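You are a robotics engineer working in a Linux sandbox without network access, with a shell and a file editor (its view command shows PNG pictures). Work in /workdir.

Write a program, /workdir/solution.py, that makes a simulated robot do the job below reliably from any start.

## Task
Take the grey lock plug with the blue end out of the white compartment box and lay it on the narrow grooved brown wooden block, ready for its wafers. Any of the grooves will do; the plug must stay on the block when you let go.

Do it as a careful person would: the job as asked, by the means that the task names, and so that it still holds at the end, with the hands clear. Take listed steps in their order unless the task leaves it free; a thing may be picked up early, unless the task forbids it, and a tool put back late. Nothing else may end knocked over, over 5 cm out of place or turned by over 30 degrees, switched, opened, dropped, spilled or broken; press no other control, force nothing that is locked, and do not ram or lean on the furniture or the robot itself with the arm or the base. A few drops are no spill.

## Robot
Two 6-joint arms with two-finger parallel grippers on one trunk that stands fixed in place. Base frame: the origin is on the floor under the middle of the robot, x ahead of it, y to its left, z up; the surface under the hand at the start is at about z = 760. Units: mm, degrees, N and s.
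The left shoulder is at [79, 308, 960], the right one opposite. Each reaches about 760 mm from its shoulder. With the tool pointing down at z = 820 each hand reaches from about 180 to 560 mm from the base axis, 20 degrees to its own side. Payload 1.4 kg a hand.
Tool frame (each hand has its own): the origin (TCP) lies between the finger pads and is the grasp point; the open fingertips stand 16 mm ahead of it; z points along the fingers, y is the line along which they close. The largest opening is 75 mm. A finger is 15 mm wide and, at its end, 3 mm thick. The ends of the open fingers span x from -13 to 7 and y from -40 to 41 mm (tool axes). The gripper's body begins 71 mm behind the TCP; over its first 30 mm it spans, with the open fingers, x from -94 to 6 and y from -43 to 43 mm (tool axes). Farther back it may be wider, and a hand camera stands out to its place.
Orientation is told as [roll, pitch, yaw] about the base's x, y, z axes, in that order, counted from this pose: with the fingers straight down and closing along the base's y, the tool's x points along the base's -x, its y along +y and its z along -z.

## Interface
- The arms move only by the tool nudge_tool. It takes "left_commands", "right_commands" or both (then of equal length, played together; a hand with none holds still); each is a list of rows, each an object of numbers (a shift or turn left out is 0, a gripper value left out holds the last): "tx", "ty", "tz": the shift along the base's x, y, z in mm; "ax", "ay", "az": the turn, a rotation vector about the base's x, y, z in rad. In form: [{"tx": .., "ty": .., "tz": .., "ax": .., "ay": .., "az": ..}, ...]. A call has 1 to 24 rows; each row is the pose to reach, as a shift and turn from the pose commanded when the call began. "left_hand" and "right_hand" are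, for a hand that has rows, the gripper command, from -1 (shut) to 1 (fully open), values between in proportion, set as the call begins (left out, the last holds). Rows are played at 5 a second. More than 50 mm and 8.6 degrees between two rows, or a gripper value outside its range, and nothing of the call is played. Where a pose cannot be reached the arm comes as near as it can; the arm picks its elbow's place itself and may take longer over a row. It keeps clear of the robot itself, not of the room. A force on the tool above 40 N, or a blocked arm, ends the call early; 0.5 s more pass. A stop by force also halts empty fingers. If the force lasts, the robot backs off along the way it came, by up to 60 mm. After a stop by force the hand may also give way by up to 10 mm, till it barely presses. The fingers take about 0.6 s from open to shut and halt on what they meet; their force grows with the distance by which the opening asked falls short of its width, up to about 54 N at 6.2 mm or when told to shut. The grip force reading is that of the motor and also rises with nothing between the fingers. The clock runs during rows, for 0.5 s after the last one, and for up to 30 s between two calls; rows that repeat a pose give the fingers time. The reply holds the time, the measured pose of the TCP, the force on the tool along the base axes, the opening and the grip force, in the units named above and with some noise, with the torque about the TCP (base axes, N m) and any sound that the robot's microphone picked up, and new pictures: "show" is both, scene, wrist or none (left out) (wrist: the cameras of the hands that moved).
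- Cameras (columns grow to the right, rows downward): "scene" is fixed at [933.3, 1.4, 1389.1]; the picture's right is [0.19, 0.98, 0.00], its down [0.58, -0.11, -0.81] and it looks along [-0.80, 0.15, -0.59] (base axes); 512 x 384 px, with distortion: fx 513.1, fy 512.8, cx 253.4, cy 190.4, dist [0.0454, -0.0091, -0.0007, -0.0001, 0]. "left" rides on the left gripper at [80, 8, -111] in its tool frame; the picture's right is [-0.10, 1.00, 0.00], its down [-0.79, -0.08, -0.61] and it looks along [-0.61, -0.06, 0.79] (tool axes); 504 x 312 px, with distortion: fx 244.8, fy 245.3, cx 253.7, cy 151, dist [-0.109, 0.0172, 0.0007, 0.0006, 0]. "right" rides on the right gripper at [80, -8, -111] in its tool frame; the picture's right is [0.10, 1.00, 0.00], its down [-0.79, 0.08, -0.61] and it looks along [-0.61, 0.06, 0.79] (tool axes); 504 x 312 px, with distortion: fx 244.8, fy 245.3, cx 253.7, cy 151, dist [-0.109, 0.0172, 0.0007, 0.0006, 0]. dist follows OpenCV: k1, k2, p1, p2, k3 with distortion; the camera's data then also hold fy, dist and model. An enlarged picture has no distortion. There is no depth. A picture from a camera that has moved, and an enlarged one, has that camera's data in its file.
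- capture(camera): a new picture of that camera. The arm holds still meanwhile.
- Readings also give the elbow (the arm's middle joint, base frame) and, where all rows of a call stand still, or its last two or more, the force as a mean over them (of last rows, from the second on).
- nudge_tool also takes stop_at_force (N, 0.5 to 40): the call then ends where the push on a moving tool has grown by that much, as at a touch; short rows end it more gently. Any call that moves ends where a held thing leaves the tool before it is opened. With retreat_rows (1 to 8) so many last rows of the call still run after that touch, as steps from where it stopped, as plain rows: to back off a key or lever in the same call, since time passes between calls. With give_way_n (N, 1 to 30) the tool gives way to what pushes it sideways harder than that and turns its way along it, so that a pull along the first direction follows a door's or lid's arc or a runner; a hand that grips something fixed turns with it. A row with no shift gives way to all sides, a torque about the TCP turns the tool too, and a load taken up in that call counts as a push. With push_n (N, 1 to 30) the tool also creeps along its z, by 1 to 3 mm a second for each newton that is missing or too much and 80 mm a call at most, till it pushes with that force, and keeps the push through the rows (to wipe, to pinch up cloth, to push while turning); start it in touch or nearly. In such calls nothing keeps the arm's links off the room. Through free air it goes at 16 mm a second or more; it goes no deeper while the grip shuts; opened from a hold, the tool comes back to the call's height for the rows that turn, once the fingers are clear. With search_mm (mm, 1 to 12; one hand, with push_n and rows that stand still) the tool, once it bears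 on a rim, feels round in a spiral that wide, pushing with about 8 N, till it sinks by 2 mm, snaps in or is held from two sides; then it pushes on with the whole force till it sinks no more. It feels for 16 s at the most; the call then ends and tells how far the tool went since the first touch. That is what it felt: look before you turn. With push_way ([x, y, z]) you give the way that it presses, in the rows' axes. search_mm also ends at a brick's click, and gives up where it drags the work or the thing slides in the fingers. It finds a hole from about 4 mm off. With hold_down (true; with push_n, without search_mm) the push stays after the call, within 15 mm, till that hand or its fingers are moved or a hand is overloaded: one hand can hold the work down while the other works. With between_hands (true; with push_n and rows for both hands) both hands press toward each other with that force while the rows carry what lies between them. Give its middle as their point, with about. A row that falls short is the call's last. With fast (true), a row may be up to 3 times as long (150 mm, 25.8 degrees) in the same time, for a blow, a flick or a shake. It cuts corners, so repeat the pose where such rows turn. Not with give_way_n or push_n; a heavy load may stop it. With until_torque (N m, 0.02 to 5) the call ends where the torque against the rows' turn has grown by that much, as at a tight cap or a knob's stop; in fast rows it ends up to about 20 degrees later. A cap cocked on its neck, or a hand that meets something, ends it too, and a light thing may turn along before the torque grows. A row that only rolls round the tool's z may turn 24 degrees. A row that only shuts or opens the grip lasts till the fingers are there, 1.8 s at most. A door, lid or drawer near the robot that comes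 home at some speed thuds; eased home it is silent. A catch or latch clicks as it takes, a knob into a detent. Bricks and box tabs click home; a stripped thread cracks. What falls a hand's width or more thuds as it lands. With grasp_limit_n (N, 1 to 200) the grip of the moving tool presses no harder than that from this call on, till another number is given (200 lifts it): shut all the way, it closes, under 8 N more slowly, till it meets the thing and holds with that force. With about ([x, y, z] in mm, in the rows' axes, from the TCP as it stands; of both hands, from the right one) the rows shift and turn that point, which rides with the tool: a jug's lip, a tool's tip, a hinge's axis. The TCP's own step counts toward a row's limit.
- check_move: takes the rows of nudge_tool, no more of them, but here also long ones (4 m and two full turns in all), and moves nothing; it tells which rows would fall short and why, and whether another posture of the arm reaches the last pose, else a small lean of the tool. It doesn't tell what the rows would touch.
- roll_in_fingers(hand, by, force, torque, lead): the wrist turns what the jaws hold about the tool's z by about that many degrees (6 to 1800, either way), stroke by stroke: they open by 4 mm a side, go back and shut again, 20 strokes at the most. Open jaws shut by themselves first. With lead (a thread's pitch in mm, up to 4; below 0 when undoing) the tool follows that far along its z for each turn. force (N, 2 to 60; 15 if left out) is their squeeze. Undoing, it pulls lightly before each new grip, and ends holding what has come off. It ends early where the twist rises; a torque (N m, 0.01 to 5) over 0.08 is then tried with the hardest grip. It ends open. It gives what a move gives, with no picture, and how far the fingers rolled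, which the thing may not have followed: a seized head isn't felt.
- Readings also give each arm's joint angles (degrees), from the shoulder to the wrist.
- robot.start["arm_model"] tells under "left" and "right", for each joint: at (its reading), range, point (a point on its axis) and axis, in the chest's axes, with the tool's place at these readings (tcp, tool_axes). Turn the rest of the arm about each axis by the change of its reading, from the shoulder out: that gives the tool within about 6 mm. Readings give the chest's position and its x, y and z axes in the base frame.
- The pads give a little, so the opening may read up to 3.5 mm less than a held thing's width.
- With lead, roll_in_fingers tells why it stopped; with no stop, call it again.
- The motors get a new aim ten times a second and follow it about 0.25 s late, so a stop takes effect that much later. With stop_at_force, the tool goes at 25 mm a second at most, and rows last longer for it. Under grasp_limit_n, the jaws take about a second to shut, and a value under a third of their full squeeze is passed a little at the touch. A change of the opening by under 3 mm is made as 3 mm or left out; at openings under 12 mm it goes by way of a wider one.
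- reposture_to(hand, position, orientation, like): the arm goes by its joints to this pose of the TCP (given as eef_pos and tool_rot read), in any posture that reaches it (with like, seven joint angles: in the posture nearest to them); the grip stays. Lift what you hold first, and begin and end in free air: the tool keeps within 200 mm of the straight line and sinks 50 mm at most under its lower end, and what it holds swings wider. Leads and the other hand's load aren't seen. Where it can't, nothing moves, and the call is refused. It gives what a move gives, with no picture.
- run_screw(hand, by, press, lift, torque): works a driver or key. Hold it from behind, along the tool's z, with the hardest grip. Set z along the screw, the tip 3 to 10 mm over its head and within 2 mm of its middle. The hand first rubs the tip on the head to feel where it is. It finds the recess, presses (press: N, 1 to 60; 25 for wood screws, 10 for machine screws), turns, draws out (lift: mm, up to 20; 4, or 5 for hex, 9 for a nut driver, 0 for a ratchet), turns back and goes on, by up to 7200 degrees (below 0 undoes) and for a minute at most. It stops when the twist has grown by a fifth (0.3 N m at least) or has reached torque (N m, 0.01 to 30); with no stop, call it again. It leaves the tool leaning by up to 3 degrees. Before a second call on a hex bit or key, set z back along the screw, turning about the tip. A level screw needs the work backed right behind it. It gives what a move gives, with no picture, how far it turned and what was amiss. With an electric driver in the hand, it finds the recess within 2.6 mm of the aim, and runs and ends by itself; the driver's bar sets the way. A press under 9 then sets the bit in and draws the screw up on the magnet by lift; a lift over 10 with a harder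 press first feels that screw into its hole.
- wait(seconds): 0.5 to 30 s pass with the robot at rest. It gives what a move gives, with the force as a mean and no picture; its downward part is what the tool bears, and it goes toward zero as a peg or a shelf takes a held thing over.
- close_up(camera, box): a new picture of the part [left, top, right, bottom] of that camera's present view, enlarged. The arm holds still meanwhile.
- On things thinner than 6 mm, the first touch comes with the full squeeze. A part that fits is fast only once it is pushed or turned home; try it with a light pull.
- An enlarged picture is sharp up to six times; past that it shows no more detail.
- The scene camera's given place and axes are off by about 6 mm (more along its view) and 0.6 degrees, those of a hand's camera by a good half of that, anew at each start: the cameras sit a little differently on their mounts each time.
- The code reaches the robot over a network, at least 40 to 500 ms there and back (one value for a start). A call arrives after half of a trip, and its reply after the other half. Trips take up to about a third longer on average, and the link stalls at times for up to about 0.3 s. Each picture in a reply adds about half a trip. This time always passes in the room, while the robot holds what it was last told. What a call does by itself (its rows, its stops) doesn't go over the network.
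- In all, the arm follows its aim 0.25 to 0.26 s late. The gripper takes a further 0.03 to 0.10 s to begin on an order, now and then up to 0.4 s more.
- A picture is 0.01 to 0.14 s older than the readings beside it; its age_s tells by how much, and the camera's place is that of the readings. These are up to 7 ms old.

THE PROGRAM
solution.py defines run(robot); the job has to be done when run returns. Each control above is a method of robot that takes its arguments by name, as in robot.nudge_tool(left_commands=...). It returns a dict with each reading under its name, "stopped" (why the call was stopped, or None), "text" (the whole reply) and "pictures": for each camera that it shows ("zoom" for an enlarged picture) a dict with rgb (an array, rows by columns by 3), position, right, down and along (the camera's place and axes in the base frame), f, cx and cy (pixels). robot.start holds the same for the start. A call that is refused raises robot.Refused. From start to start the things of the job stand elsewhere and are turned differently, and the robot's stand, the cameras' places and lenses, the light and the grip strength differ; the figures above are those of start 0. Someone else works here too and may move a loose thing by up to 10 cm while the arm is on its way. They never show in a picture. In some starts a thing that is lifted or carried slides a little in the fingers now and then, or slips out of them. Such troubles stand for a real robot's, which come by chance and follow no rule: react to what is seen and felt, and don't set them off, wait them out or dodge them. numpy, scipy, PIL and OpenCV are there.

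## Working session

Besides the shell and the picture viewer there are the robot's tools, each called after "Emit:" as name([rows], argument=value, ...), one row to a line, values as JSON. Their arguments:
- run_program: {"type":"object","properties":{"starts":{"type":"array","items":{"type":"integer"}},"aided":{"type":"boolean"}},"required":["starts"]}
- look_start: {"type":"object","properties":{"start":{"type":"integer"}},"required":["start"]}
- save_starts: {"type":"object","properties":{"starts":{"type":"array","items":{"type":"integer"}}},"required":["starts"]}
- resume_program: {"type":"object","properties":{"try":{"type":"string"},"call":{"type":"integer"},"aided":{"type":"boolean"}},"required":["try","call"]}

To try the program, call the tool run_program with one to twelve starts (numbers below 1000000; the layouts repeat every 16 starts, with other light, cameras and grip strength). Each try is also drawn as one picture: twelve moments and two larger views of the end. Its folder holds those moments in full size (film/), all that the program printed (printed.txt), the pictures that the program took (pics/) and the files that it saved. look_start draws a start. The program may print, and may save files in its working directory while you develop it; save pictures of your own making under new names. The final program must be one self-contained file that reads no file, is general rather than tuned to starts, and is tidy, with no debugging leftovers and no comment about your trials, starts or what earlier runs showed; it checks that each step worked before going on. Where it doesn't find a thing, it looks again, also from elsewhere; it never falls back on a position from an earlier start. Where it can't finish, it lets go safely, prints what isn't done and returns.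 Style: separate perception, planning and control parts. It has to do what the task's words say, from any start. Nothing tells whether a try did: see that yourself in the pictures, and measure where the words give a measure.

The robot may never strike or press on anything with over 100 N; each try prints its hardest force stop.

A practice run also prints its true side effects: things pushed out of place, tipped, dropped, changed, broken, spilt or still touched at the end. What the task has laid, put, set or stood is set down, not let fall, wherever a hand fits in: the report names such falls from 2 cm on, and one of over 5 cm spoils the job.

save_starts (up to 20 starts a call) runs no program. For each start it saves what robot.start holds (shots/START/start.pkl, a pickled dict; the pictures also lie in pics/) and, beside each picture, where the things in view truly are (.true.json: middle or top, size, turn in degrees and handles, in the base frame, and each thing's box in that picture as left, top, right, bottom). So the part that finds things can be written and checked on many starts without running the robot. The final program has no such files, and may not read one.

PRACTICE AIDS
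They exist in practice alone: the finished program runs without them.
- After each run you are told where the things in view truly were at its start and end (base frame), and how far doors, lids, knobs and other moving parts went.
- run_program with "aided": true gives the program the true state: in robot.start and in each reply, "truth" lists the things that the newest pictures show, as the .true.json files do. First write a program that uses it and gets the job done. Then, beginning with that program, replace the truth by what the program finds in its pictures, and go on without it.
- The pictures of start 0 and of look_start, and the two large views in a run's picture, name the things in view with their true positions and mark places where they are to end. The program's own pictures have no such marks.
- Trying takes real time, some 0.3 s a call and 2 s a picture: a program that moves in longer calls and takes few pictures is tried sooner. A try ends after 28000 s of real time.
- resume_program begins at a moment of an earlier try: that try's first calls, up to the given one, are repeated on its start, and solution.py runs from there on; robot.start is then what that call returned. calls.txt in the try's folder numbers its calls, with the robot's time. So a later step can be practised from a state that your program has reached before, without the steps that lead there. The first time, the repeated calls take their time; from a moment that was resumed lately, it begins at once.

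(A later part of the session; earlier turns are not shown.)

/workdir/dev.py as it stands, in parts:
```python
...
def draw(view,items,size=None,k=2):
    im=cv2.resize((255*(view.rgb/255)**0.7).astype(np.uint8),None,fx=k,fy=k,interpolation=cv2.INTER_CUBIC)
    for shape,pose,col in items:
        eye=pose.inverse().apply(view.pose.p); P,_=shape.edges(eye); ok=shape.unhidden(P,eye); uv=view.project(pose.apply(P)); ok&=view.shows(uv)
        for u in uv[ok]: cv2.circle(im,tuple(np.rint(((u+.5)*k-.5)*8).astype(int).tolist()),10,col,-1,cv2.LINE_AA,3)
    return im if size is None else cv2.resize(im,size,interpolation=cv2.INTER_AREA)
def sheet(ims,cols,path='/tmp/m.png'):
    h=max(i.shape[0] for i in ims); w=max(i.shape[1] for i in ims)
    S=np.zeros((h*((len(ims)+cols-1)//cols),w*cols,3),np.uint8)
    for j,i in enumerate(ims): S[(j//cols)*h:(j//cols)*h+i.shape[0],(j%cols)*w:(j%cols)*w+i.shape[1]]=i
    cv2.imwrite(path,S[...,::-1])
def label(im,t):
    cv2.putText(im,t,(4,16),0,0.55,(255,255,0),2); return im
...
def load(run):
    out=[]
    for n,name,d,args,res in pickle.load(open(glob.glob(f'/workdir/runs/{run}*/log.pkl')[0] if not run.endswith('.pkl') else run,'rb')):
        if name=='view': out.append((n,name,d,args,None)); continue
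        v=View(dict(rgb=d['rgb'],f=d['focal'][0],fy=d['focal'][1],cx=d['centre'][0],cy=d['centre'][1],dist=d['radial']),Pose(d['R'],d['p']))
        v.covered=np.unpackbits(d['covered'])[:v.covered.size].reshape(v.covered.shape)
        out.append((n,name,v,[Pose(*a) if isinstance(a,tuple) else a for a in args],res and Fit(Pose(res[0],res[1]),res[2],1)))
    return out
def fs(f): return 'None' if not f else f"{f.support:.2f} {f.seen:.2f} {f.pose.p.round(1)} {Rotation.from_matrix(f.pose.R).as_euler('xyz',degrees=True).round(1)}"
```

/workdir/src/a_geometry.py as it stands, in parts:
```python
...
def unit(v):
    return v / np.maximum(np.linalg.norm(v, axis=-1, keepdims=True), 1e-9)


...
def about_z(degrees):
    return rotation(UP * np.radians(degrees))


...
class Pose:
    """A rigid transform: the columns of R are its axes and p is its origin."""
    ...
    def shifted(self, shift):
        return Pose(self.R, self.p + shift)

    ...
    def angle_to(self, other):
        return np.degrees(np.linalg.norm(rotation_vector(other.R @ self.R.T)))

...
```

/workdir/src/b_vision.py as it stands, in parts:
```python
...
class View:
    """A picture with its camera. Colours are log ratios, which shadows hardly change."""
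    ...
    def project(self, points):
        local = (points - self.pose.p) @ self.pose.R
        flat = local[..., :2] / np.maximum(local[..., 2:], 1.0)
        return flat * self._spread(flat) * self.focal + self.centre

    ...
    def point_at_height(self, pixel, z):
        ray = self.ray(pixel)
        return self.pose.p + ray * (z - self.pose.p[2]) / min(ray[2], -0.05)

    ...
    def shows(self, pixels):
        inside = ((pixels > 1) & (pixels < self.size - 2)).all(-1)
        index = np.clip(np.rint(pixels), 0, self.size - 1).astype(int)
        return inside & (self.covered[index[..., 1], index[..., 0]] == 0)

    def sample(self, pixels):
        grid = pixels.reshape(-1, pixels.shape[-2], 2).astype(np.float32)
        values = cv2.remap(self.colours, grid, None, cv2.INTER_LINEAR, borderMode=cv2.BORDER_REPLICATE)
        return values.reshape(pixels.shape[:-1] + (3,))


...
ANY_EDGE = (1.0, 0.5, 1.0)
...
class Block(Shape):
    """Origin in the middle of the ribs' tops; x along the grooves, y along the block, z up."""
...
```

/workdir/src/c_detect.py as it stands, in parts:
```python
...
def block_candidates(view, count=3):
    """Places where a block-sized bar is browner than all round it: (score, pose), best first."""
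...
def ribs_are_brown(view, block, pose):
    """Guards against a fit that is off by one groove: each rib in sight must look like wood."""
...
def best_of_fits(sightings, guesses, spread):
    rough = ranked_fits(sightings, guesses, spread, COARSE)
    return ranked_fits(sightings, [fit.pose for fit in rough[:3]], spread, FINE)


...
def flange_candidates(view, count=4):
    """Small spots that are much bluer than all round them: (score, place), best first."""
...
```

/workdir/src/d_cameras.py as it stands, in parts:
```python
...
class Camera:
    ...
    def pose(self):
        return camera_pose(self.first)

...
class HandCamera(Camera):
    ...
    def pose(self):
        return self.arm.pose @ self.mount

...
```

```bash
cd /workdir; cat src/e_plan.py src/f_control.py src/g_job.py; cat hook.py build.sh summ.sh dev.py
```

```text
# ---------------------------------------------------------------------------
# Planning
# ---------------------------------------------------------------------------

SHOULDERS = {"left": np.array([79.0, 308.0, 960.0]), "right": np.array([79.0, -308.0, 960.0])}
MAX_TWIST = 125.0          # of the wrist, either way from pointing straight out
TRAVEL_Z = 850.0           # the fingertips clear the box's walls

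# The fingers' backs slant, so the hand leans toward its camera to fit between the box's walls.
LEAN = 13.0
GRIP_POINT = np.array([-1.0, 0.0, 11.7])   # where the plug's axis is to cross the pads, in the tool frame
GRIP_X = -2.5                              # the point of that axis, clear of the flange
SEAT_X = 2.0                               # the plug lies off the block's middle so that the flange overhangs


def hand_heading(tool):
    """The direction, seen from above, in which the hand's camera looks."""
    return wrap(tool.heading + 180.0)


def twist(side, tool):
    return wrap(hand_heading(tool) - bearing(tool.p - SHOULDERS[side]))


def attitude(heading, lean=LEAN, roll=0.0):
    return about_z(heading) @ about_x(roll) @ about_y(-lean) @ FINGERS_DOWN


def path(side, start, goal, step):
    """Poses along a straight line, eased at both ends, with the wrist turning through its middle."""
    outward = [bearing(pose.p - SHOULDERS[side]) for pose in (start, goal)]
    turn = twist(side, goal) - twist(side, start) + wrap(outward[1] - outward[0])
    unturned = Pose(about_z(-turn) @ goal.R, goal.p)
    length = max(np.linalg.norm(goal.p - start.p) / step, (abs(turn) + start.angle_to(unturned)) / 6.5)
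    shares = np.linspace(0, 1, int(1.2 * length) + 2)[1:]
    shares -= 0.2 * np.sin(2 * np.pi * shares) / (2 * np.pi)
    between = [start.toward(unturned, share) for share in shares]
    return [Pose(about_z(turn * share) @ pose.R, pose.p) for share, pose in zip(shares, between)]


def fingertips(tool, opening):
    return tool.apply(Fingers(opening).corners[:, 0].reshape(-1, 3))


@dataclass
class Grip:
    """A way to take the lying plug: with the camera at its tail or (flipped) at its flange."""

    flipped: bool
    lean: float = LEAN
    roll: float = 0.0

    def tool_for(self, plug):
        R = attitude(plug.heading + 180.0 * self.flipped, self.lean, self.roll)
        return Pose(R, plug.apply((GRIP_X, 0.0, 0.0)) - R @ GRIP_POINT)


@dataclass
class Seat:
    """A way to lay the plug: which groove, which way round, and how far off level the hand may hold it."""

    groove: float
    flipped: bool
    pitch: float = 0.0
    roll: float = 0.0

    def plug_on(self, block):
        R = about_z(180.0 * self.flipped)
        return block @ Pose(R, R @ (SEAT_X, 0.0, 0.0) + (0.0, self.groove, Plug.BODY[2] - Block.GROOVE_DEPTH))

    def tool_for(self, block, held):
        """The tool's pose with the plug over the groove and the fingertips on the ribs."""
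        tool = self.plug_on(block) @ Pose(about_x(self.roll) @ about_y(self.pitch), np.zeros(3)) @ held.inverse()
        lowest = block.inverse().apply(fingertips(tool, 2 * Plug.BODY[2]))[:, 2].min()
        return tool.shifted(block.R[:, 2] * max(-lowest, 0.0))


def grips():
    return [Grip(flipped, lean, roll) for lean, roll in ((LEAN, 0), (LEAN + 8, 0), (LEAN, -12), (LEAN, 12))
            for flipped in (False, True)]


def seats():
    tilts = ((0, 0), (6, 0), (-6, 0), (0, -10), (0, 10), (11, 0), (-11, 0), (9, -12), (9, 12), (-9, -12), (-9, 12))
    return [Seat(groove, flipped, pitch, roll) for pitch, roll in tilts
            for groove in (0.0, -Block.PITCH, Block.PITCH) for flipped in (False, True)]


def first_in_reach(arm, options, tool_for):
    """The first option whose pose the arm reaches from above, with room to spare if any has that."""
    posed = [(option, tool_for(option)) for option in options]
    for spare in (12.0, 4.0, 0.0):
        for option, tool in posed:
            if abs(twist(arm.side, tool)) > MAX_TWIST - 2 * spare:
                continue
            outward = unit((tool.p - SHOULDERS[arm.side]) * (1, 1, 0))
            shifts = (UP * (TRAVEL_Z - tool.p[2]), outward * spare, (-spare, 0.0, 0.0))
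            if arm.reaches([tool.shifted(shift) for shift in shifts]):
                return option
    return None


def viewpoint(side, place, height=890.0):
    """A pose from which the hand's camera looks down on this place, ahead of the fingers."""
    outward = unit((place - SHOULDERS[side]) * (1, 1, 0))
    distance = np.clip(np.linalg.norm((place - SHOULDERS[side])[:2]) + 15, 290, 430)
    position = SHOULDERS[side] + outward * distance
    return Pose(attitude(bearing(outward), 5.0), (max(position[0], 250.0), position[1], height))


def survey(side, last_seen):
    """Viewpoints for a search: round where the thing was last seen, then over the whole bench."""
    places = [] if last_seen is None else [last_seen.p + (x, y, 0) for x, y in ((0, 0), (50, 40), (-40, -50))]
    sign = np.sign(SHOULDERS[side][1])
    places += [np.array([x, y * sign, BENCH_Z]) for x, y in
               ((300, -60), (420, 0), (460, 150), (420, 330), (280, 300), (280, 120))]
    return [viewpoint(side, place) for place in places]


# ---------------------------------------------------------------------------
# Control
# ---------------------------------------------------------------------------

FULL_OPENING = 75.0
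RUN_UP = 16.0
PROBE_STEP = 7.0


class Setback(Exception):
    """A step didn't work."""


def tool_pose(reply, side):
    turn = Rotation.from_euler("xyz", reply[f"{side}_tool_rot"], degrees=True).as_matrix()
    return Pose(turn @ FINGERS_DOWN, reply[f"{side}_eef_pos"])


class Arm:
    """One arm. Every move is told as the way from the measured pose, which cancels sag and friction."""

    def __init__(self, robot, side):
        self.robot, self.side = robot, side
        self._read(robot.start)

    def _read(self, reply):
        self.pose = tool_pose(reply, self.side)
        self.opening = reply[f"{self.side}_opening"]
        self.force = np.array(reply[f"{self.side}_force"], float)

    def _rows(self, poses):
        steps = [np.r_[pose.p - self.pose.p, rotation_vector(pose.R @ self.pose.R.T)] for pose in poses]
        names = ("tx", "ty", "tz", "ax", "ay", "az")
        return {f"{self.side}_commands": [dict(zip(names, step.tolist())) for step in steps]}

    def _play(self, poses, **options):
        reply = self.robot.nudge_tool(**self._rows(poses), **options)
        self._read(reply)
        if reply["stopped"]:
            raise Setback(f"the arm was stopped ({reply['stopped']})")

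    def reaches(self, poses):
        lead_in = path(self.side, self.pose, poses[0], 100.0)[3:-1:4]
        return "fall short" not in self.robot.check_move(**self._rows(lead_in + poses))["text"]

    def move(self, goal, step=30.0):
        for _ in range(3):
            poses = path(self.side, self.pose, goal, step)
            self._play(poses[:24])
            if len(poses) <= 24:
                break

    def miss(self, goal):
        """How far the goal is off: along the hand's heading, across it, and up."""
        return (goal.p - self.pose.p) @ about_z(hand_heading(goal))

    def lower_to(self, goal, tolerance, tries=6):
        """Comes down on the goal. Small steps make the joints stick and jump, so each try starts from above."""
        for _ in range(tries):
            if (np.abs(self.miss(goal)) <= tolerance).all() and self.pose.angle_to(goal) < 1.5:
                return True
            R = goal.R if self.pose.angle_to(goal) > 1.0 else self.pose.R
            above = Pose(R, goal.p + UP * RUN_UP)
            self._play(path(self.side, self.pose, above, 12.0)[-20:]
                       + [Pose(R, goal.p + UP * RUN_UP * share) for share in (1.0, 0.6, 0.25, 0.0)])
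        return bool((np.abs(self.miss(goal)) <= tolerance).all())

    def touch_down(self, most):
        """Sinks gently till the tool stalls. Gives the height of the touch, or None if it met nothing."""
        top, asked = self.pose.p[2], 0.0
        while top - self.pose.p[2] < most:
            before = self.pose.p[2]
            self.move(self.pose.shifted(-UP * PROBE_STEP), 4.0)
            asked += PROBE_STEP
            if before - self.pose.p[2] < 0.3 * PROBE_STEP:
                touch = self.pose.p[2]
                self.move(self.pose.shifted(UP * (asked - (top - touch))))
                return touch
        return None

    def rise_to(self, z):
        for _ in range(4):
            if self.pose.p[2] < z - 3:
                self.move(self.pose.shifted(UP * (z - self.pose.p[2])), 15.0)

    def set_opening(self, opening, rows=3):
        self._play([self.pose] * rows, **{f"{self.side}_hand": 2 * opening / FULL_OPENING - 1})


# ---------------------------------------------------------------------------
# The job
# ---------------------------------------------------------------------------

ROUNDS = 10
GRASP_OPENING = 30.0
LIFT = 58.0                # takes the plug just over the box's wall
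CLEAR_Z = 900.0


class Job:
    def __init__(self, robot):
        self.robot = robot
        self.scene = Camera(robot, "scene")
        self.plug = self.block = None   # where they were last seen
        self.held = None                # the plug's pose in the tool frame
        self.taken_at = None
        self.safe_z = TRAVEL_Z
        self.choose_arm()

    # -- getting ready ------------------------------------------------------

    def choose_arm(self):
        self.block = look_for(BLOCK, self.scene)
        on_left = self.block is not None and self.block.p[1] > 100
        working, idle = ("left", "right") if on_left else ("right", "left")
        self.arm, self.idle = Arm(self.robot, working), Arm(self.robot, idle)
        self.eye = HandCamera(self.robot, self.arm)

    def make_room(self):
        shoulder, pose = SHOULDERS[self.idle.side], self.idle.pose
        if pose.p[1] / shoulder[1] < 1.1:
            self.idle.move(Pose(pose.R, shoulder * (1, 1.25, 1) + (190, 0, 15)), 40.0)

    def calibrate(self):
        if self.arm.opening < FULL_OPENING - 1:
            self.arm.set_opening(FULL_OPENING, 5)
        for pose in survey(self.arm.side, None):
            if self.eye.calibrate():
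                return
            self.travel_to(pose)
        raise Setback("the hand's camera can't make out the fingers")

    # -- moving about and looking -------------------------------------------

    def travel_to(self, goal):
        self.arm.rise_to(self.safe_z)
        self.arm.move(goal, 30.0 if self.held is None else 18.0)

    def hover_over(self, goal):
        self.travel_to(Pose(goal.R, (*goal.p[:2], self.safe_z)))

    def find(self, target, last_seen):
        for pose in [None] + survey(self.arm.side, last_seen):
            if pose is not None:
                if not self.arm.reaches([pose]):
                    continue
                self.travel_to(pose)
            found = look_for(target, self.eye) or look_for(target, self.scene)
            if found:
                return found
        raise Setback(f"the {target.name} is nowhere to be seen")

    def look_again(self, target, limit):
        """Updates a thing's place from the hand's camera; it must still be about where it was."""
        before = getattr(self, target.name)
        now = look_for(target, self.eye, before) or look_for(target, self.eye, before)
        if now is None:
            setattr(self, target.name, self.find(target, before))
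            raise Setback(f"lost sight of the {target.name}")
        setattr(self, target.name, now)
        if np.linalg.norm((now.p - before.p)[:2]) > limit or abs(wrap(now.heading - before.heading)) > 20:
            raise Setback(f"the {target.name} has moved")

    def close_in(self, target, goal_now, heights):
        """Comes down in stages, each only once the hand is seen to be over the goal."""
        limit = 35.0
        for height in heights:
            for _ in range(4):
                self.look_again(target, limit)
                goal, limit = goal_now(), 15.0
                miss = self.arm.miss(goal)
                if np.hypot(*miss[:2]) < 5 and self.arm.pose.angle_to(goal) < 4:
                    break
                self.arm.move(goal.shifted(-UP * miss[2]))
            else:
                raise Setback(f"the hand doesn't get over the {target.name}")
            self.arm.move(goal.shifted(UP * height), 12.0)

    # -- the steps ----------------------------------------------------------

    def plug_is_seated(self):
        if self.block is not None and np.linalg.norm(self.plug.p - self.block.p) > 160:
            return False
        plug, block = look_for(PLUG, self.eye, self.plug), look_for(BLOCK, self.eye, self.block)
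        self.plug, self.block = plug or self.plug, block or self.block
        return plug is not None and block is not None and lies_in_groove(plug, block)

    def pick_up(self):
        arm = self.arm
        grip = first_in_reach(arm, grips(), lambda grip: grip.tool_for(self.plug))
        if grip is None:
            raise Setback("the plug is out of reach")
        self.hover_over(grip.tool_for(self.plug))
        if arm.opening > FULL_OPENING - 1:
            self.eye.calibrate()
        arm.set_opening(GRASP_OPENING)
        self.close_in(PLUG, lambda: grip.tool_for(self.plug), (40.0, 16.0))
        self.look_again(PLUG, 10.0)
        sight = unit(self.plug.p - self.eye.pose().p)
        arm.lower_to(grip.tool_for(self.plug).shifted(UP * 2), (2.0, 1.5, 2.0), 3)
        touch = arm.touch_down(12.0)
        if touch is None:
            raise Setback("the fingers found nothing to rest on beside the plug")
        error = touch + 0.5 - grip.tool_for(self.plug).p[2]
        note('touch error', error)
        if error > 8:
            raise Setback("something is in the way of the fingers")
        self.plug = self.plug.shifted(sight * error / sight[2])
        goal = grip.tool_for(self.plug)
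        arm.lower_to(goal, (1.5, 1.0, 1.0))
        note('grasp miss', arm.miss(goal))
        self.taken_at = arm.pose
        held = arm.pose.inverse() @ self.plug
        arm.set_opening(0.0, 5)
        if not self.grips_plug():
            arm.set_opening(GRASP_OPENING)
            raise Setback("the fingers missed the plug")
        along = unit(held.R[:, 0] * (1, 0, 1))
        across = np.array([0.0, np.sign(held.R[1, 1]), 0.0])
        self.held = Pose(np.column_stack([along, across, np.cross(along, across)]), held.p * (1, 0, 1))
        note('held', self.held)
        self.safe_z = min(arm.pose.p[2] + LIFT, TRAVEL_Z)
        arm.rise_to(self.safe_z)

    def grips_plug(self):
        return 8.0 < self.arm.opening < 16.0

    def check_hold(self):
        """Follows the plug where it has slid in the fingers."""
        if not self.grips_plug():
            raise Setback("the plug slipped out")
        expected = self.arm.pose @ self.held
        view = self.eye.close_up(expected.p, 20.0)
        fit = held_plug_in(view, self.arm.pose @ self.held)
        if fit:
            self.held = self.arm.pose.inverse() @ fit.pose
        note('held', self.held)

    def lay_down(self):
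        arm = self.arm
        self.check_hold()
        seat = first_in_reach(arm, seats(), lambda seat: seat.tool_for(self.block, self.held))
        note('seat', seat)
        if seat is None:
            raise Setback("the block is out of reach")

        def goal_now():
            return seat.tool_for(self.block, self.held).shifted(UP * 2.5)

        self.hover_over(goal_now())
        self.check_hold()
        self.close_in(BLOCK, goal_now, (20.0,))
        for attempt in range(8):
            self.check_hold()
            self.look_again(BLOCK, 15.0)
            slack = 1 + attempt / 4
            note('lay miss', arm.miss(goal_now()))
            if (np.abs(arm.miss(goal_now())) < np.array([1.6, 0.9, 1.5]) * slack).all():
                break
            arm.lower_to(goal_now(), np.array([1.2, 0.6, 1.2]) * slack)
        else:
            raise Setback("the plug doesn't get over the groove")
        self.plug = seat.plug_on(self.block)
        self.let_go()

    def let_go(self):
        self.arm.set_opening(17.0)
        self.held, self.safe_z = None, TRAVEL_Z
        self.arm.set_opening(GRASP_OPENING)
        self.arm.rise_to(self.arm.pose.p[2] + 35)

    def recover(self):
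        if self.held is not None and not self.grips_plug():
            self.plug = self.arm.pose @ self.held
            self.plug = self.plug.shifted(UP * (Plug.REST_Z - self.plug.p[2]))
            self.held, self.safe_z = None, TRAVEL_Z
            self.arm.set_opening(GRASP_OPENING)
        self.arm.rise_to(self.safe_z)

    def do(self):
        self.make_room()
        self.calibrate()
        self.block = self.block or self.find(BLOCK, None)
        for round_ in range(ROUNDS):
            try:
                if round_:
                    self.recover()
                if self.held is None:
                    self.plug = self.find(PLUG, self.plug)
                    if round_ and self.plug_is_seated():
                        return
                    self.pick_up()
                self.lay_down()
                if self.plug_is_seated():
                    return
                raise Setback("the plug doesn't lie in a groove")
            except Setback as setback:
                note('SETBACK', setback)
                last = setback
        raise last


def run(robot):
    job = Job(robot)
    try:
        job.do()
    except Setback as setback:
        print(f"Not done: {setback}.")
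    job.arm.rise_to(CLEAR_Z)


# ===== development hook =====
import pickle as _pickle, traceback as _tb
_LOG=[]; _TXT=[]
def _fmt(x):
    if isinstance(x,Pose): return f"{x.p.round(1).tolist()} {Rotation.from_matrix(x.R).as_euler('xyz',degrees=True).round(1).tolist()}"
    if isinstance(x,Fit): return f"fit {x.support:.2f} {x.seen:.2f} {_fmt(x.pose)}"
    if isinstance(x,np.ndarray): return str(x.round(1).tolist())
    if isinstance(x,(float,np.floating)): return f"{x:.2f}"
    return str(x)
_N=[0]
def note(*a): _TXT.append(f"[{_N[0]}] "+' '.join(_fmt(x) for x in a))
def _spy(name,f):
    def g(view,*a,**k):
        r=f(view,*a,**k); note(name,r)
        if isinstance(view,View):
            _LOG.append((_N[0],name,dict(rgb=view.rgb.astype(np.uint8),R=view.pose.R,p=view.pose.p,focal=view.focal,centre=view.centre,radial=view.radial,covered=np.packbits(view.covered)),
                [(x.R,x.p) if isinstance(x,Pose) else x if isinstance(x,(int,float,type(None))) else None for x in a], r and (r.pose.R,r.pose.p,r.support)))
        return r
    return g
PLUG.fit_in=_spy('plug',PLUG.fit_in); BLOCK.fit_in=_spy('block',BLOCK.fit_in); fingers_in=_spy('fingers',fingers_in)
for _n in ('held_plug_in','seated_plug_in','box_in'):
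    if _n in globals(): globals()[_n]=_spy(_n,globals()[_n])
_view_of=HandCamera.view_of
def _vo(self,picture):
    v=_view_of(self,picture); _LOG.append((_N[0],'view',dict(picture),(self.arm.pose.R,self.arm.pose.p,self.mount.R,self.mount.p,self.arm.opening),None)); return v
HandCamera.view_of=_vo
class _Robot:
    def __init__(s,r): s._r=r; s.start=r.start; s.Refused=r.Refused
    def __getattr__(s,n):
        f=getattr(s._r,n)
        def g(**k):
            _N[0]+=1; r=f(**k)
            if n=='nudge_tool':
                side='right' if 'right_commands' in k else 'left'; last=k[side+'_commands'][-1]
                _TXT.append(f"[{_N[0]}]   mv {side[0]} n={len(k[side+'_commands'])} d={[round(last[a],1) for a in('tx','ty','tz')]} {dict((a,b) for a,b in k.items() if 'commands' not in a) or ''} -> {r[side+'_eef_pos']} {r[side+'_tool_rot']} F{r[side+'_force']} o={r[side+'_opening']} g={r[side+'_gripper_force']} {r['stopped'] or ''} {'SHORT' if 'reach' in r['text'] else ''} {[l for l in r['text'].splitlines() if 'sound' in l or 'heard' in l] or ''}")
            if n=='check_move': _TXT.append(f"[{_N[0]}]   chk {r['text'][:110]}")
            for t in r.get('truth') or []:
                if t['name'] in('lock plug','grooved block') and r.get('pictures'): _TXT.append(f"[{_N[0]}]     true {t['name']} {t['centre']} {t['yaw']} {t['tilt']}")
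            return r
        return g
_run=run
def run(robot):
    try: _run(_Robot(robot))
    except Exception: _TXT.append(_tb.format_exc()); print('CRASH',_tb.format_exc()[-300:])
    finally:
        open('log.txt','w').write('\n'.join(_TXT)+'\n'); _pickle.dump(_LOG,open('log.pkl','wb'))
#!/bin/bash
cd /workdir; cat src/*.py > solution.py
[ "$1" = final ] || cat hook.py >> solution.py
python -c "import ast;ast.parse(open('/workdir/solution.py').read())" && wc -l solution.py
#!/bin/bash
for d in /workdir/runs/$1_start*; do echo "== $(basename $d)"; grep -E "SETBACK|touch error|grasp miss|lay miss|seat |Error|SHORT|None" $d/log.txt | cut -c1-130 | tr '\n' '|' | cut -c1-${2:-900}; echo; done
import glob,pickle,numpy as np,cv2,json,os,sys
SRC=''.join(open(f).read() for f in sorted(glob.glob('/workdir/src/*.py')))
exec(compile(SRC,'SRC','exec'),globals())
def draw(view,items,size=None,k=2):
    im=cv2.resize((255*(view.rgb/255)**0.7).astype(np.uint8),None,fx=k,fy=k,interpolation=cv2.INTER_CUBIC)
    for shape,pose,col in items:
        eye=pose.inverse().apply(view.pose.p); P,_=shape.edges(eye); ok=shape.unhidden(P,eye); uv=view.project(pose.apply(P)); ok&=view.shows(uv)
        for u in uv[ok]: cv2.circle(im,tuple(np.rint(((u+.5)*k-.5)*8).astype(int).tolist()),10,col,-1,cv2.LINE_AA,3)
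    return im if size is None else cv2.resize(im,size,interpolation=cv2.INTER_AREA)
def sheet(ims,cols,path='/tmp/m.png'):
    h=max(i.shape[0] for i in ims); w=max(i.shape[1] for i in ims)
    S=np.zeros((h*((len(ims)+cols-1)//cols),w*cols,3),np.uint8)
    for j,i in enumerate(ims): S[(j//cols)*h:(j//cols)*h+i.shape[0],(j%cols)*w:(j%cols)*w+i.shape[1]]=i
    cv2.imwrite(path,S[...,::-1])
def label(im,t):
    cv2.putText(im,t,(4,16),0,0.55,(255,255,0),2); return im
def pic(r): return list(r['pictures'].values())[0]
def load(run):
    out=[]
    for n,name,d,args,res in pickle.load(open(glob.glob(f'/workdir/runs/{run}*/log.pkl')[0] if not run.endswith('.pkl') else run,'rb')):
        if name=='view': out.append((n,name,d,args,None)); continue
        v=View(dict(rgb=d['rgb'],f=d['focal'][0],fy=d['focal'][1],cx=d['centre'][0],cy=d['centre'][1],dist=d['radial']),Pose(d['R'],d['p']))
        v.covered=np.unpackbits(d['covered'])[:v.covered.size].reshape(v.covered.shape)
        out.append((n,name,v,[Pose(*a) if isinstance(a,tuple) else a for a in args],res and Fit(Pose(res[0],res[1]),res[2],1)))
    return out
def fs(f): return 'None' if not f else f"{f.support:.2f} {f.seen:.2f} {f.pose.p.round(1)} {Rotation.from_matrix(f.pose.R).as_euler('xyz',degrees=True).round(1)}"
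```

```bash
cd /workdir; ls runs | tail -20; cat > /tmp/b.py <<'E'
exec(open('/workdir/dev.py').read())
import time
ims=[]
for s in (17,28,30):
    L=load(f'013_start{s}')
    fails=[e for e in L if e[1]=='block' and e[4] is None]
    print(s,len(fails),len([e for e in L if e[1]=='block']))
    step=max(1,len(fails)//4)
    for n,name,v,args,fit in fails[::step][:4]:
        block=Block(); spread=(12,12,12,4,4,6)
        seeds=([args[0]] if args and args[0] is not None else [])+[p for _,p in block_candidates(v,2)]
        best=None
        for seed in seeds:
            guesses=[seed.shifted(seed.R@(x,y,0)) for x,y in [(0,0),(-4,0),(4,0),(0,-4),(0,4)]]
            sight=unit(seed.p-v.pose.p); guesses+=[seed.shifted(sight*d) for d in(-12,12)]
            f=best_of_fits([(v,block)],guesses,spread)[0]
            if best is None or f.support>best.support: best=f
        print(s,n,len(seeds),fs(best),best and ribs_are_brown(v,block,best.pose))
        ims.append(label(draw(v,[(block,best.pose,(0,255,0))] if best else [],(504,340)),f'{s} {n} {best.support if best else 0:.2f}'))
sheet(ims,4)
E
python /tmp/b.py
```

```text
006_start16
006_start17
006_start18
006_start19
006_start20
006_start21
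006_start22
006_start23
007_start16
008_start0
009_start14
010_start16
011_start16
012_start16
013_start17
013_start18
013_start20
013_start28
013_start29
013_start30
17 106 120
17 2 1 0.44 1.00 [383.8 -42.1 780.2] [ -1.1   1.3 110.5] True
17 44 2 0.40 0.82 [ 144.5 -223.4  768.1] [-3.7 -1.7  4.8] False
17 132 1 0.22 0.92 [422.9 179.3 773.8] [  1.8   2.6 137.2] True
17 175 2 0.33 0.77 [366.6 102.9 779.8] [-1.00e-01 -6.20e+00  1.46e+02] False
28 12 20
28 2 1 0.27 1.00 [242.3 -56.3 779.8] [ -1.   -4.7 120. ] True
28 8 2 0.28 0.83 [516.3 245.6 787.7] [ -0.5   3.3 145.8] True
28 12 1 0.27 1.00 [244.8 -57.7 788.6] [ -1.4  -1.9 122.1] False
28 18 2 0.30 0.77 [394.7 156.9 776.4] [  0.6 -10.9 129.7] False
30 110 121
30 39 2 0.38 1.00 [205.8 -82.8 782.9] [ -0.4   5.9 145.5] False
30 88 1 0.33 1.00 [206.7 -82.4 772.4] [ -3.2  -1.1 152.3] False
30 136 2 0.38 0.69 [409.6  33.7 778.8] [ -3.8  -1.4 133.6] False
30 191 2 0.34 1.00 [206.6 -80.9 783.4] [  4.4  -3.8 147.1] False
```

View /tmp/m.png

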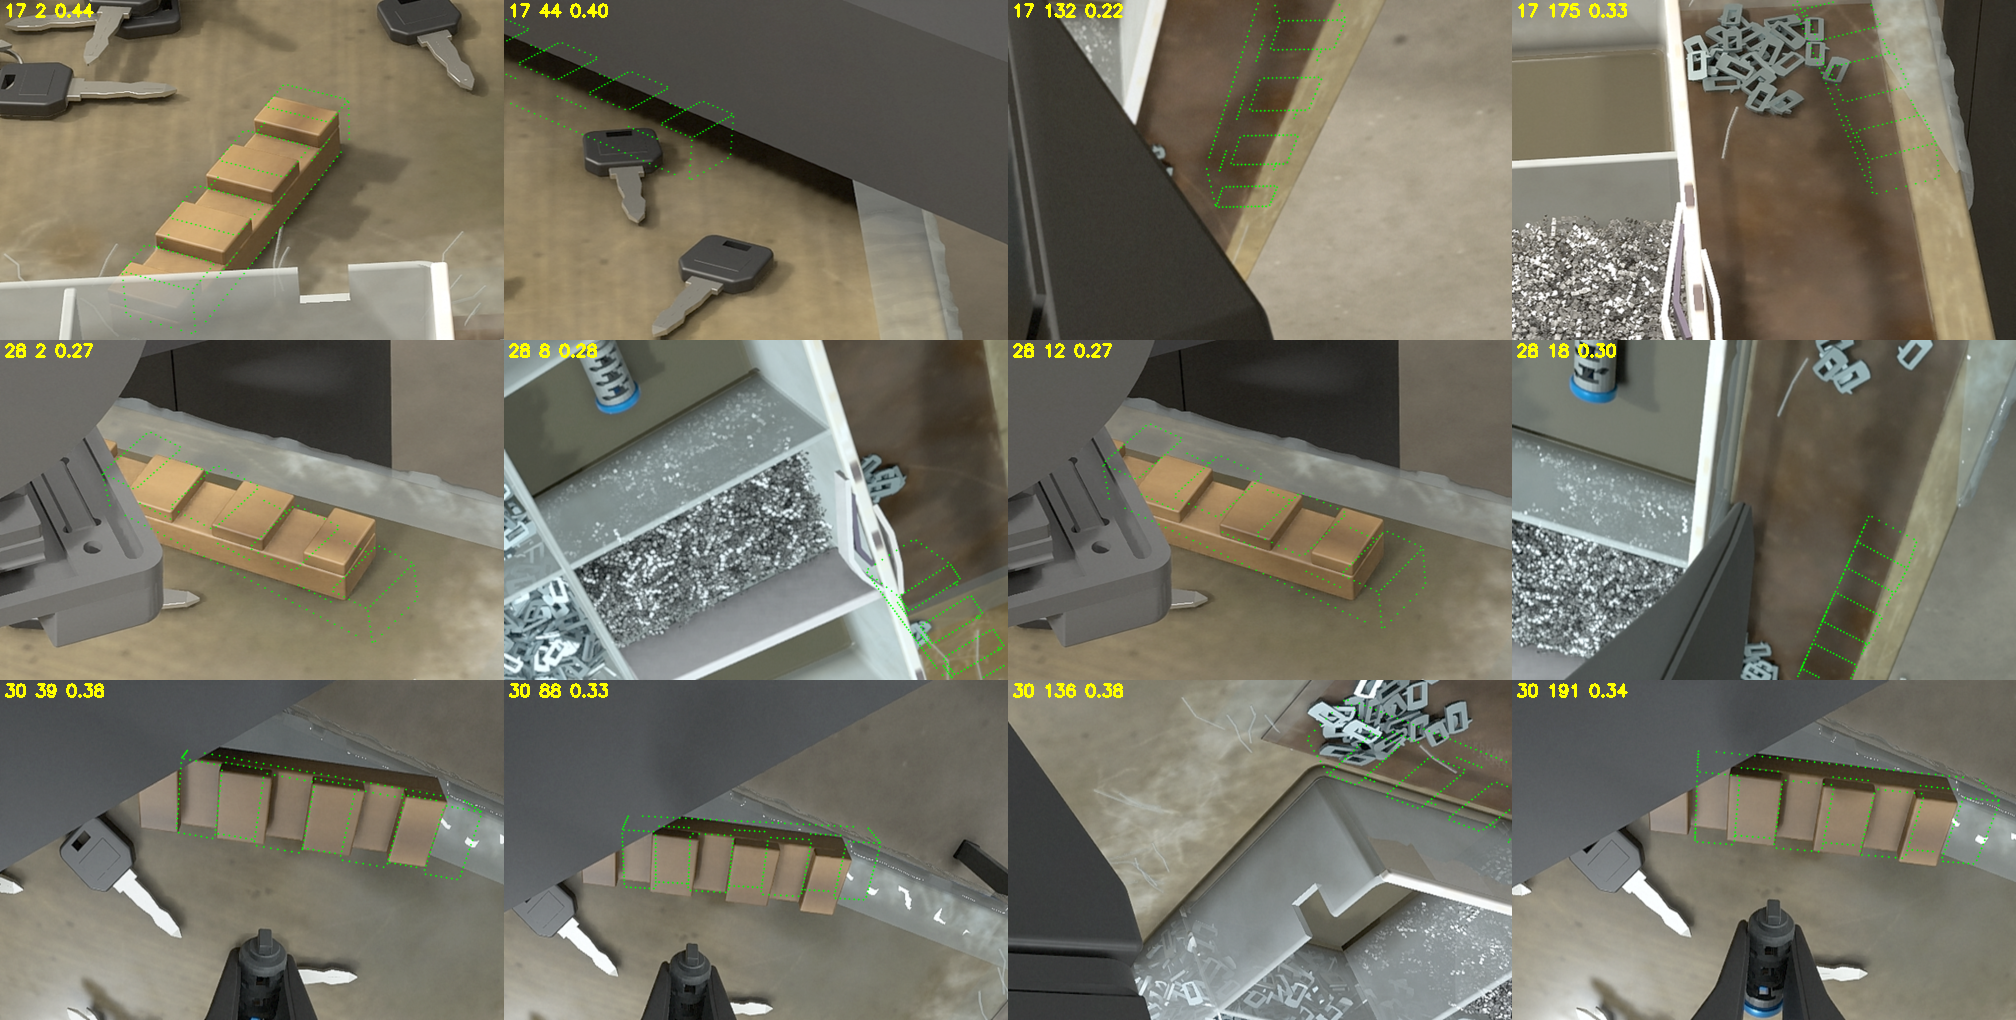

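```bash
cd /workdir; ls runs/013_start30 runs/013_start30/film | head -40; cat > /tmp/b2.py <<'E'
exec(open('/workdir/dev.py').read())
for s in (17,18,20,28,29,30):
    L=load(f'013_start{s}')
    print(s,[round(e[4].support,2) for e in L if e[1]=='block' and e[4]])
    print('  plug',[round(e[4].support,2) if e[4] else None for e in L if e[1]=='plug'])
E
python /tmp/b2.py; grep -v "   mv\|chk\|true" runs/013_start30/log.txt | head -50 | cut -c1-150
```

```text
runs/013_start30:
calls.txt
film
film.png
log.pkl
log.txt
pics
printed.txt
solution.py

runs/013_start30/film:
00_0s.png
01_7s.png
02_31s.png
03_47s.png
04_58s.png
05_73s.png
06_93s.png
07_109s.png
08_126s.png
09_142s.png
10_171s.png
11_190s.png
17 [0.68, 0.77, 0.76, 0.7, 0.77, 0.77, 0.74, 0.69, 0.75, 0.75, 0.74, 0.65, 0.67, 0.72]
  plug [None, None, None, 0.62, 0.69, 0.69, 0.68, 0.54, 0.69]
18 [0.76, 0.81, 0.81, 0.8, 0.76, 0.75]
  plug [0.69, 0.72, 0.69, 0.72, 0.72, 0.71, 0.78]
20 [0.75, 0.78, 0.78, 0.77, 0.72, 0.71, 0.74]
  plug [0.68, 0.73, 0.74, 0.74, 0.74, 0.63, 0.74]
28 [0.76, 0.78, 0.77, 0.76, 0.71, 0.7, 0.71, 0.76]
  plug [0.67, 0.66, 0.71, 0.71, 0.66, 0.72]
29 [0.74, 0.8, 0.81, 0.8, 0.77, 0.75, 0.74]
  plug [0.61, 0.71, 0.72, 0.61, 0.57]
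30 [0.77, 0.78, 0.77, 0.78, 0.78, 0.78, 0.78, 0.78, 0.78, 0.78, 0.78]
  plug [None, None, None, None, None, None, 0.71, 0.68, 0.7, 0.7, 0.63]
[2] block fit 0.77 1.00 [210.6, -112.9, 769.9] [0.0, -8.5, 148.8]
[4] fingers fit 0.91 0.94 [-2.2, 2.3, -5.6] [0.2, -0.0, -0.1]
[6] plug None
[7] plug None
[8] plug None
[10] plug None
[11] plug None
[12] plug None
[16] plug fit 0.71 1.00 [448.2, -5.2, 766.8] [-0.6, -6.2, 46.2]
[19] fingers fit 0.87 0.94 [-2.2, 2.3, -5.5] [0.2, 0.0, -0.2]
[21] plug fit 0.68 1.00 [451.8, -12.5, 773.0] [0.5, 3.7, 45.7]
[23] plug fit 0.70 1.00 [452.5, -12.4, 771.7] [-0.6, 3.0, 45.9]
[25] plug fit 0.70 1.00 [452.1, -13.5, 771.8] [-0.5, 2.3, 46.0]
[27] plug fit 0.63 1.00 [452.7, -13.2, 770.9] [0.4, 2.5, 46.1]
[30] touch error 1.41
[30] grasp miss [-0.1, 0.6, -0.2]
[31] held [-3.3, 0.0, 12.5] [180.0, -15.4, 180.0]
[34] held_plug_in fit 0.70 0.51 [446.1, -19.6, 828.3] [0.5, -4.0, 45.7]
[34] held [-2.6, 0.3, 14.3] [180.0, -6.9, -180.0]
[36] seat Seat(groove=0.0, flipped=True, pitch=0, roll=0)
[38] held_plug_in fit 0.70 0.51 [218.3, -113.9, 836.0] [-0.8, 7.1, -31.2]
[38] held [-2.6, 0.4, 14.2] [180.0, -6.9, -180.0]
[39] block None
[41] block None
[42] block None
[43] block None
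[44] block None
[46] block None
[47] block None
[48] block None
[50] block None
[51] block None
[52] block None
[54] block fit 0.78 1.00 [210.6, -112.9, 769.8] [-0.0, -8.5, 148.7]
[54] SETBACK lost sight of the block
[55] held_plug_in fit 0.71 0.51 [217.9, -114.1, 835.8] [-0.8, 7.1, -31.2]
[55] held [-2.7, 0.4, 14.3] [180.0, -6.8, -180.0]
[57] seat Seat(groove=0.0, flipped=True, pitch=0, roll=0)
[59] held_plug_in fit 0.73 0.51 [212.1, -113.6, 828.2] [0.0, 8.5, -31.2]
[59] held [-2.7, 0.4, 14.3] [-180.0, -6.8, 180.0]
[60] block None
[62] block None
[63] block None
[64] block None
[65] block None
[67] block None
[68] block None
[69] block None
[71] block None
[72] block None
```

View /workdir/runs/013_start30/film.png

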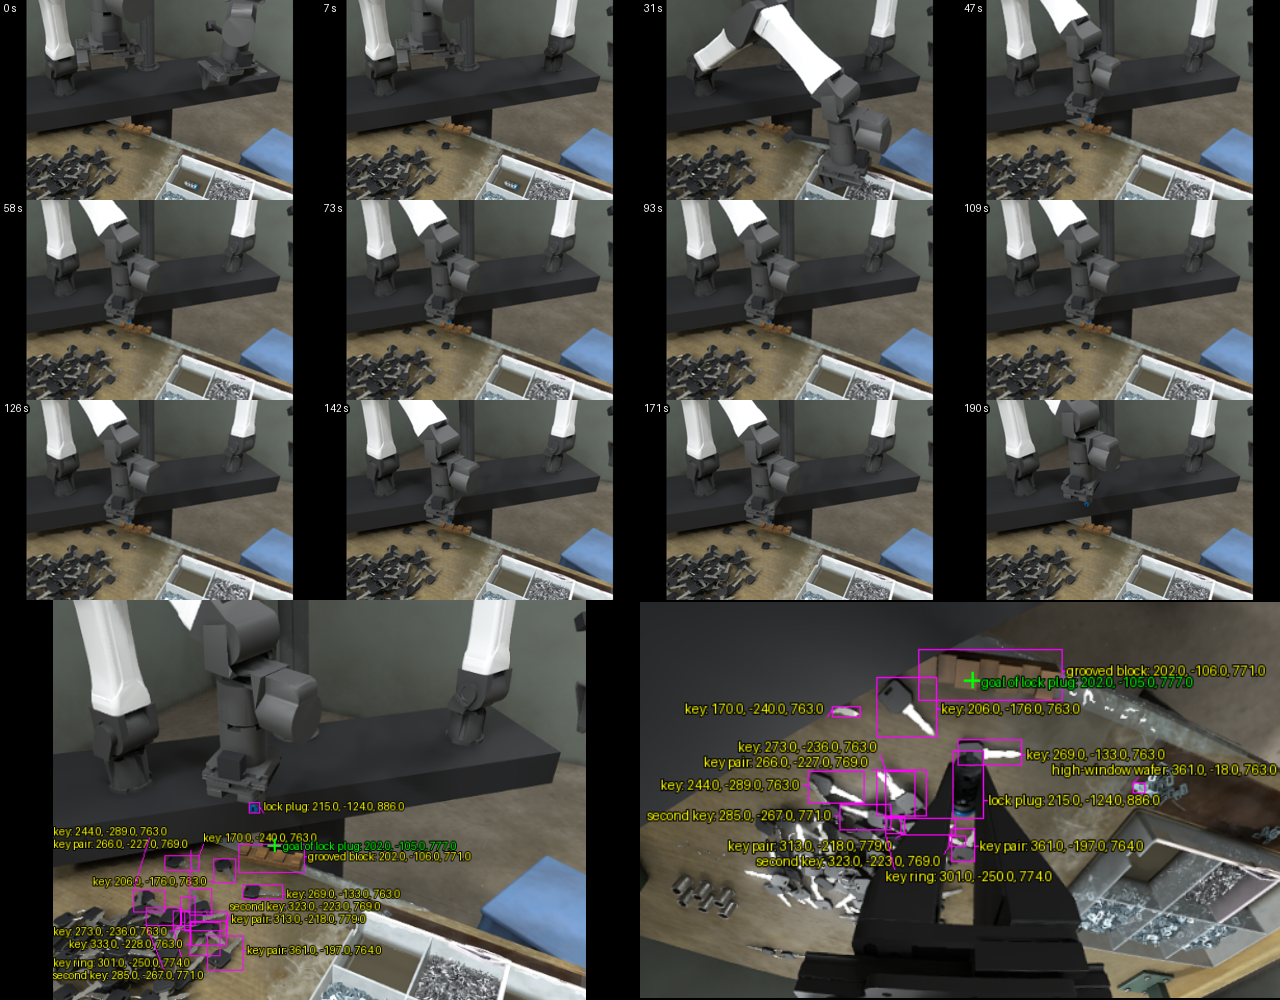

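```bash
cd /workdir; grep "true grooved" runs/013_start30/log.txt | sed -n '1p;10p;30p;$p'; sed -n '/^\[36\]/,/^\[41\]/p' runs/013_start30/log.txt | cut -c1-250; cat > /tmp/b3.py <<'E'
exec(open('/workdir/dev.py').read())
ims=[]
for s in (17,30):
    L=load(f'013_start{s}')
    for n,name,v,args,fit in [e for e in L if e[1]=='plug' and e[4] is None][:4]:
        ims.append(label(draw(v,[],(504,340)),f'{s} {n} '+str([round(float(a),2) for a,_ in flange_candidates(v,2)])))
L=load('013_start30')
for n,name,d,args,_ in L:
    if name=='view' and n in (39,40): ims.append(label(draw(View(d),[],(504,340)),f'30 {n}'))
sheet(ims,3)
E
python /tmp/b3.py
```

```text
[1]     true grooved block [202.0, -106.0, 771.0] -32.0 7
[11]     true grooved block [202.0, -106.0, 771.0] -32.0 7
[48]     true grooved block [202.0, -106.0, 771.0] -32.0 7
[243]     true grooved block [202.0, -106.0, 771.0] -32.0 7
[36]   chk every row is in reach
[36] seat Seat(groove=0.0, flipped=True, pitch=0, roll=0)
[37]   mv r n=17 d=[-232.0, -89.5, -0.4]  -> [216.5, -112.6, 850.2] [-0.8, 0.3, -31.1] F[2.7, 2.2, -0.5] o=11.2 g=60.0   
[38]     true lock plug [222.0, -123.0, 836.0] 148.0 8
[38]     true grooved block [202.0, -106.0, 771.0] -32.0 7
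[38] held_plug_in fit 0.70 0.51 [218.3, -113.9, 836.0] [-0.8, 7.1, -31.2]
[38] held [-2.6, 0.4, 14.2] [180.0, -6.9, -180.0]
[39]     true lock plug [222.0, -123.0, 836.0] 148.0 8
[39]     true grooved block [202.0, -106.0, 771.0] -32.0 7
[39] block None
[40]     true lock plug [222.0, -123.0, 836.0] 148.0 8
[40]     true grooved block [202.0, -106.0, 771.0] -32.0 7
[41]     true lock plug [222.0, -123.0, 836.0] 148.0 8
```

View /tmp/m.png

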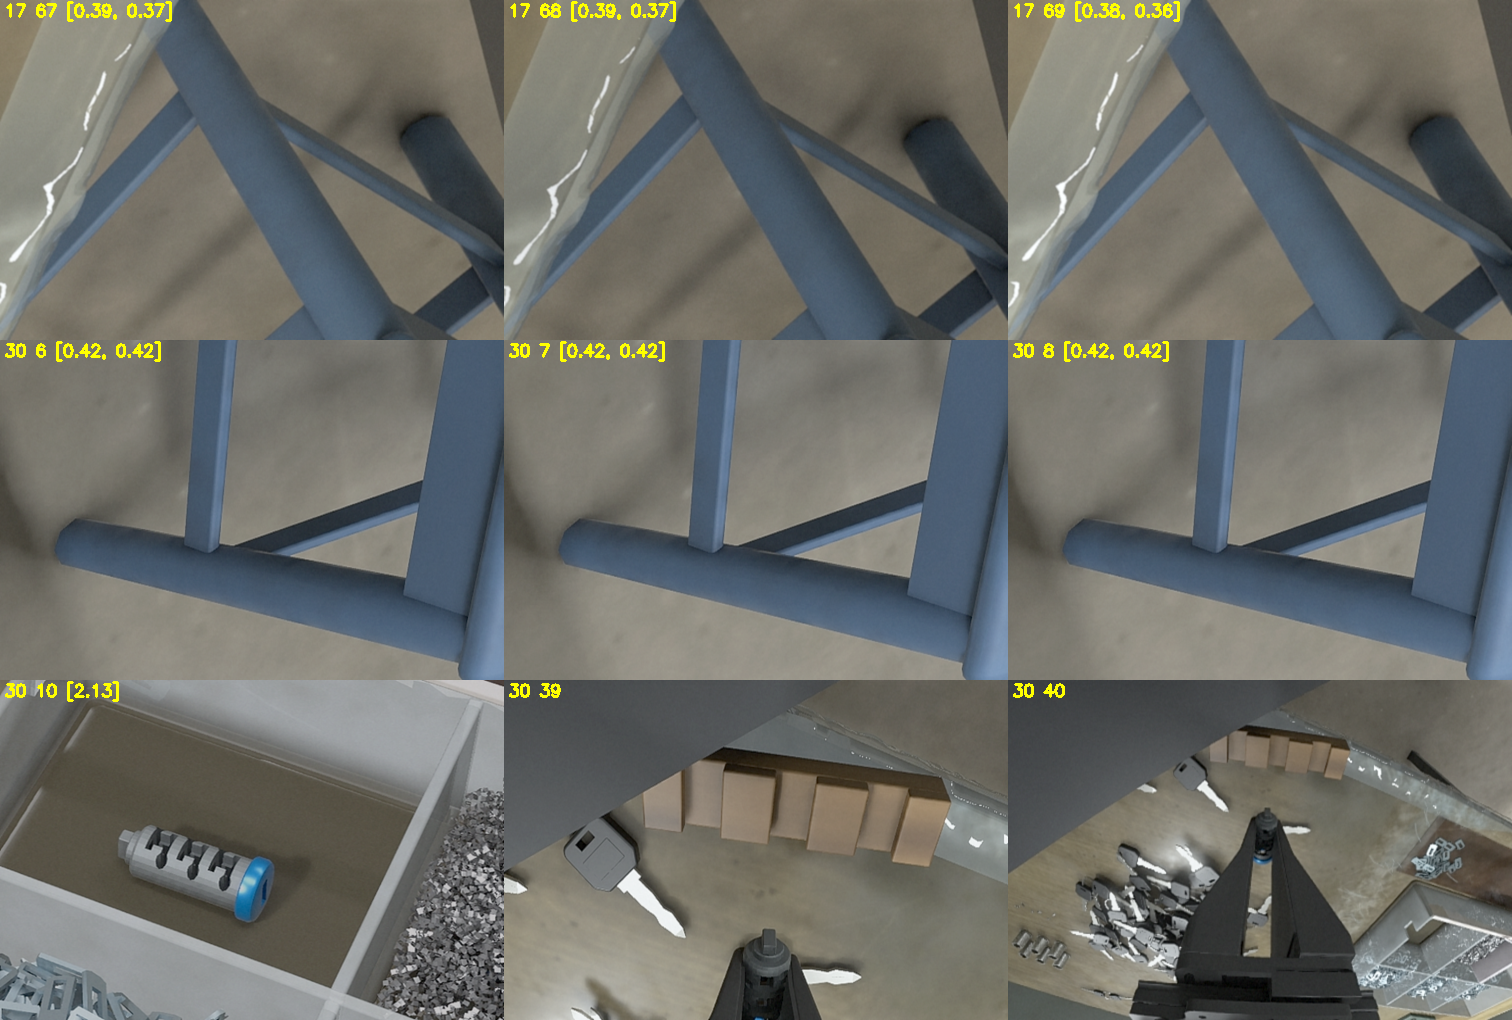

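```bash
cd /workdir; cat > /tmp/rib.py <<'E'
def rib_patterns(view, block, count=6):
    """Poses at which the outlines of the ribs' tops show in a close-up, best first."""
    cell, side = 1.0, 220
    template = np.zeros((111, 31), np.float32)
    for low, high in np.rint(block.ribs + 55).astype(int):
        template[[low, high], 5:26] += 1
        template[low:high + 1, [4, 26]] -= 1
    template = cv2.GaussianBlur(template, (0, 0), 1.2)
    steps = (np.arange(side) - side / 2) * cell
    found = []
    for height in Block.REST_Z + np.array([-12.0, 0.0, 12.0]):
        ground = view.point_at_height(view.size / 2, height) + np.stack(np.broadcast_arrays(steps, steps[:, None], 0.0), -1)
        pixels = view.project(ground)
        flat = cv2.GaussianBlur(view.sample(pixels), (0, 0), 0.7) * ANY_EDGE
        dy, dx = np.gradient(flat, axis=(0, 1))
        slant = ((dx + 1j * dy) ** 2).sum(-1)
        slant *= ndimage.binary_erosion(view.shows(pixels)) / (np.abs(slant) + 0.03 ** 2)
        for heading in range(0, 180, 4):
            turn = cv2.getRotationMatrix2D((side / 2, side / 2), heading, 1.0)
            lined_up = -(slant * np.exp(-2j * np.radians(heading))).real.astype(np.float32)
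            score = cv2.filter2D(cv2.warpAffine(lined_up, turn, (side, side)), -1, template, borderType=cv2.BORDER_CONSTANT)
            for _ in range(2):
                row, column = np.unravel_index(score.argmax(), score.shape)
                R = about_z(heading)
                found.append((score[row, column], Pose(R, ground[side // 2, side // 2] + R @ (steps[column], steps[row], 0))))
                score[max(row - 8, 0):row + 9] = -9
    poses = []
    for s, pose in sorted(found, key=lambda item: -item[0]):
        if all(np.linalg.norm(pose.p - other.p) > 6 or pose.angle_to(other) > 10 for other in poses):
            poses.append(pose)
        if len(poses) == count:
            break
    return poses
E
cat > /tmp/b4.py <<'E'
exec(open('/workdir/dev.py').read())
exec(open('/tmp/rib.py').read())
import time
from multiprocessing import Pool
cv2.setNumThreads(1)
items=[]
for s in (17,18,20,28,29,30):
    L=[e for e in load(f'013_start{s}') if e[1]=='block']
    if s==30: L=L[:30]
    items+=[(s,)+e for e in L]
def work(i):
    s,n,name,v,args,fit=items[i]
    block=Block(); t=time.process_time()
    seeds=rib_patterns(v,block); t1=time.process_time()
    f=best_of_fits([(v,block)],seeds,(12,12,12,4,4,6))[0]
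    return f,t1-t,time.process_time()-t1
with Pool(os.cpu_count()) as p: R=p.map(work,range(len(items)))
print(os.cpu_count(),np.mean([r[1] for r in R]),np.mean([r[2] for r in R]))
ims=[]
for (s,n,name,v,args,fit),(f,_,_) in zip(items,R):
    if fit:
        d=np.linalg.norm(f.pose.p-fit.pose.p)
        if d>2 or f.support<fit.support-0.03: print('DIFF',s,n,fs(fit),fs(f))
    elif f.support>0.36:
        ims.append(label(draw(v,[(Block(),f.pose,(0,255,0))],(330,220)),f'{s} {n} {f.support:.2f} {f.seen:.2f} {ribs_are_brown(v,Block(),f.pose)}'))
print(len(ims),len(items))
sheet(ims[:48],6)
E
OMP_NUM_THREADS=1 python /tmp/b4.py
```

```text
2 0.3195723376492147 0.04331918839790574
104 191
```

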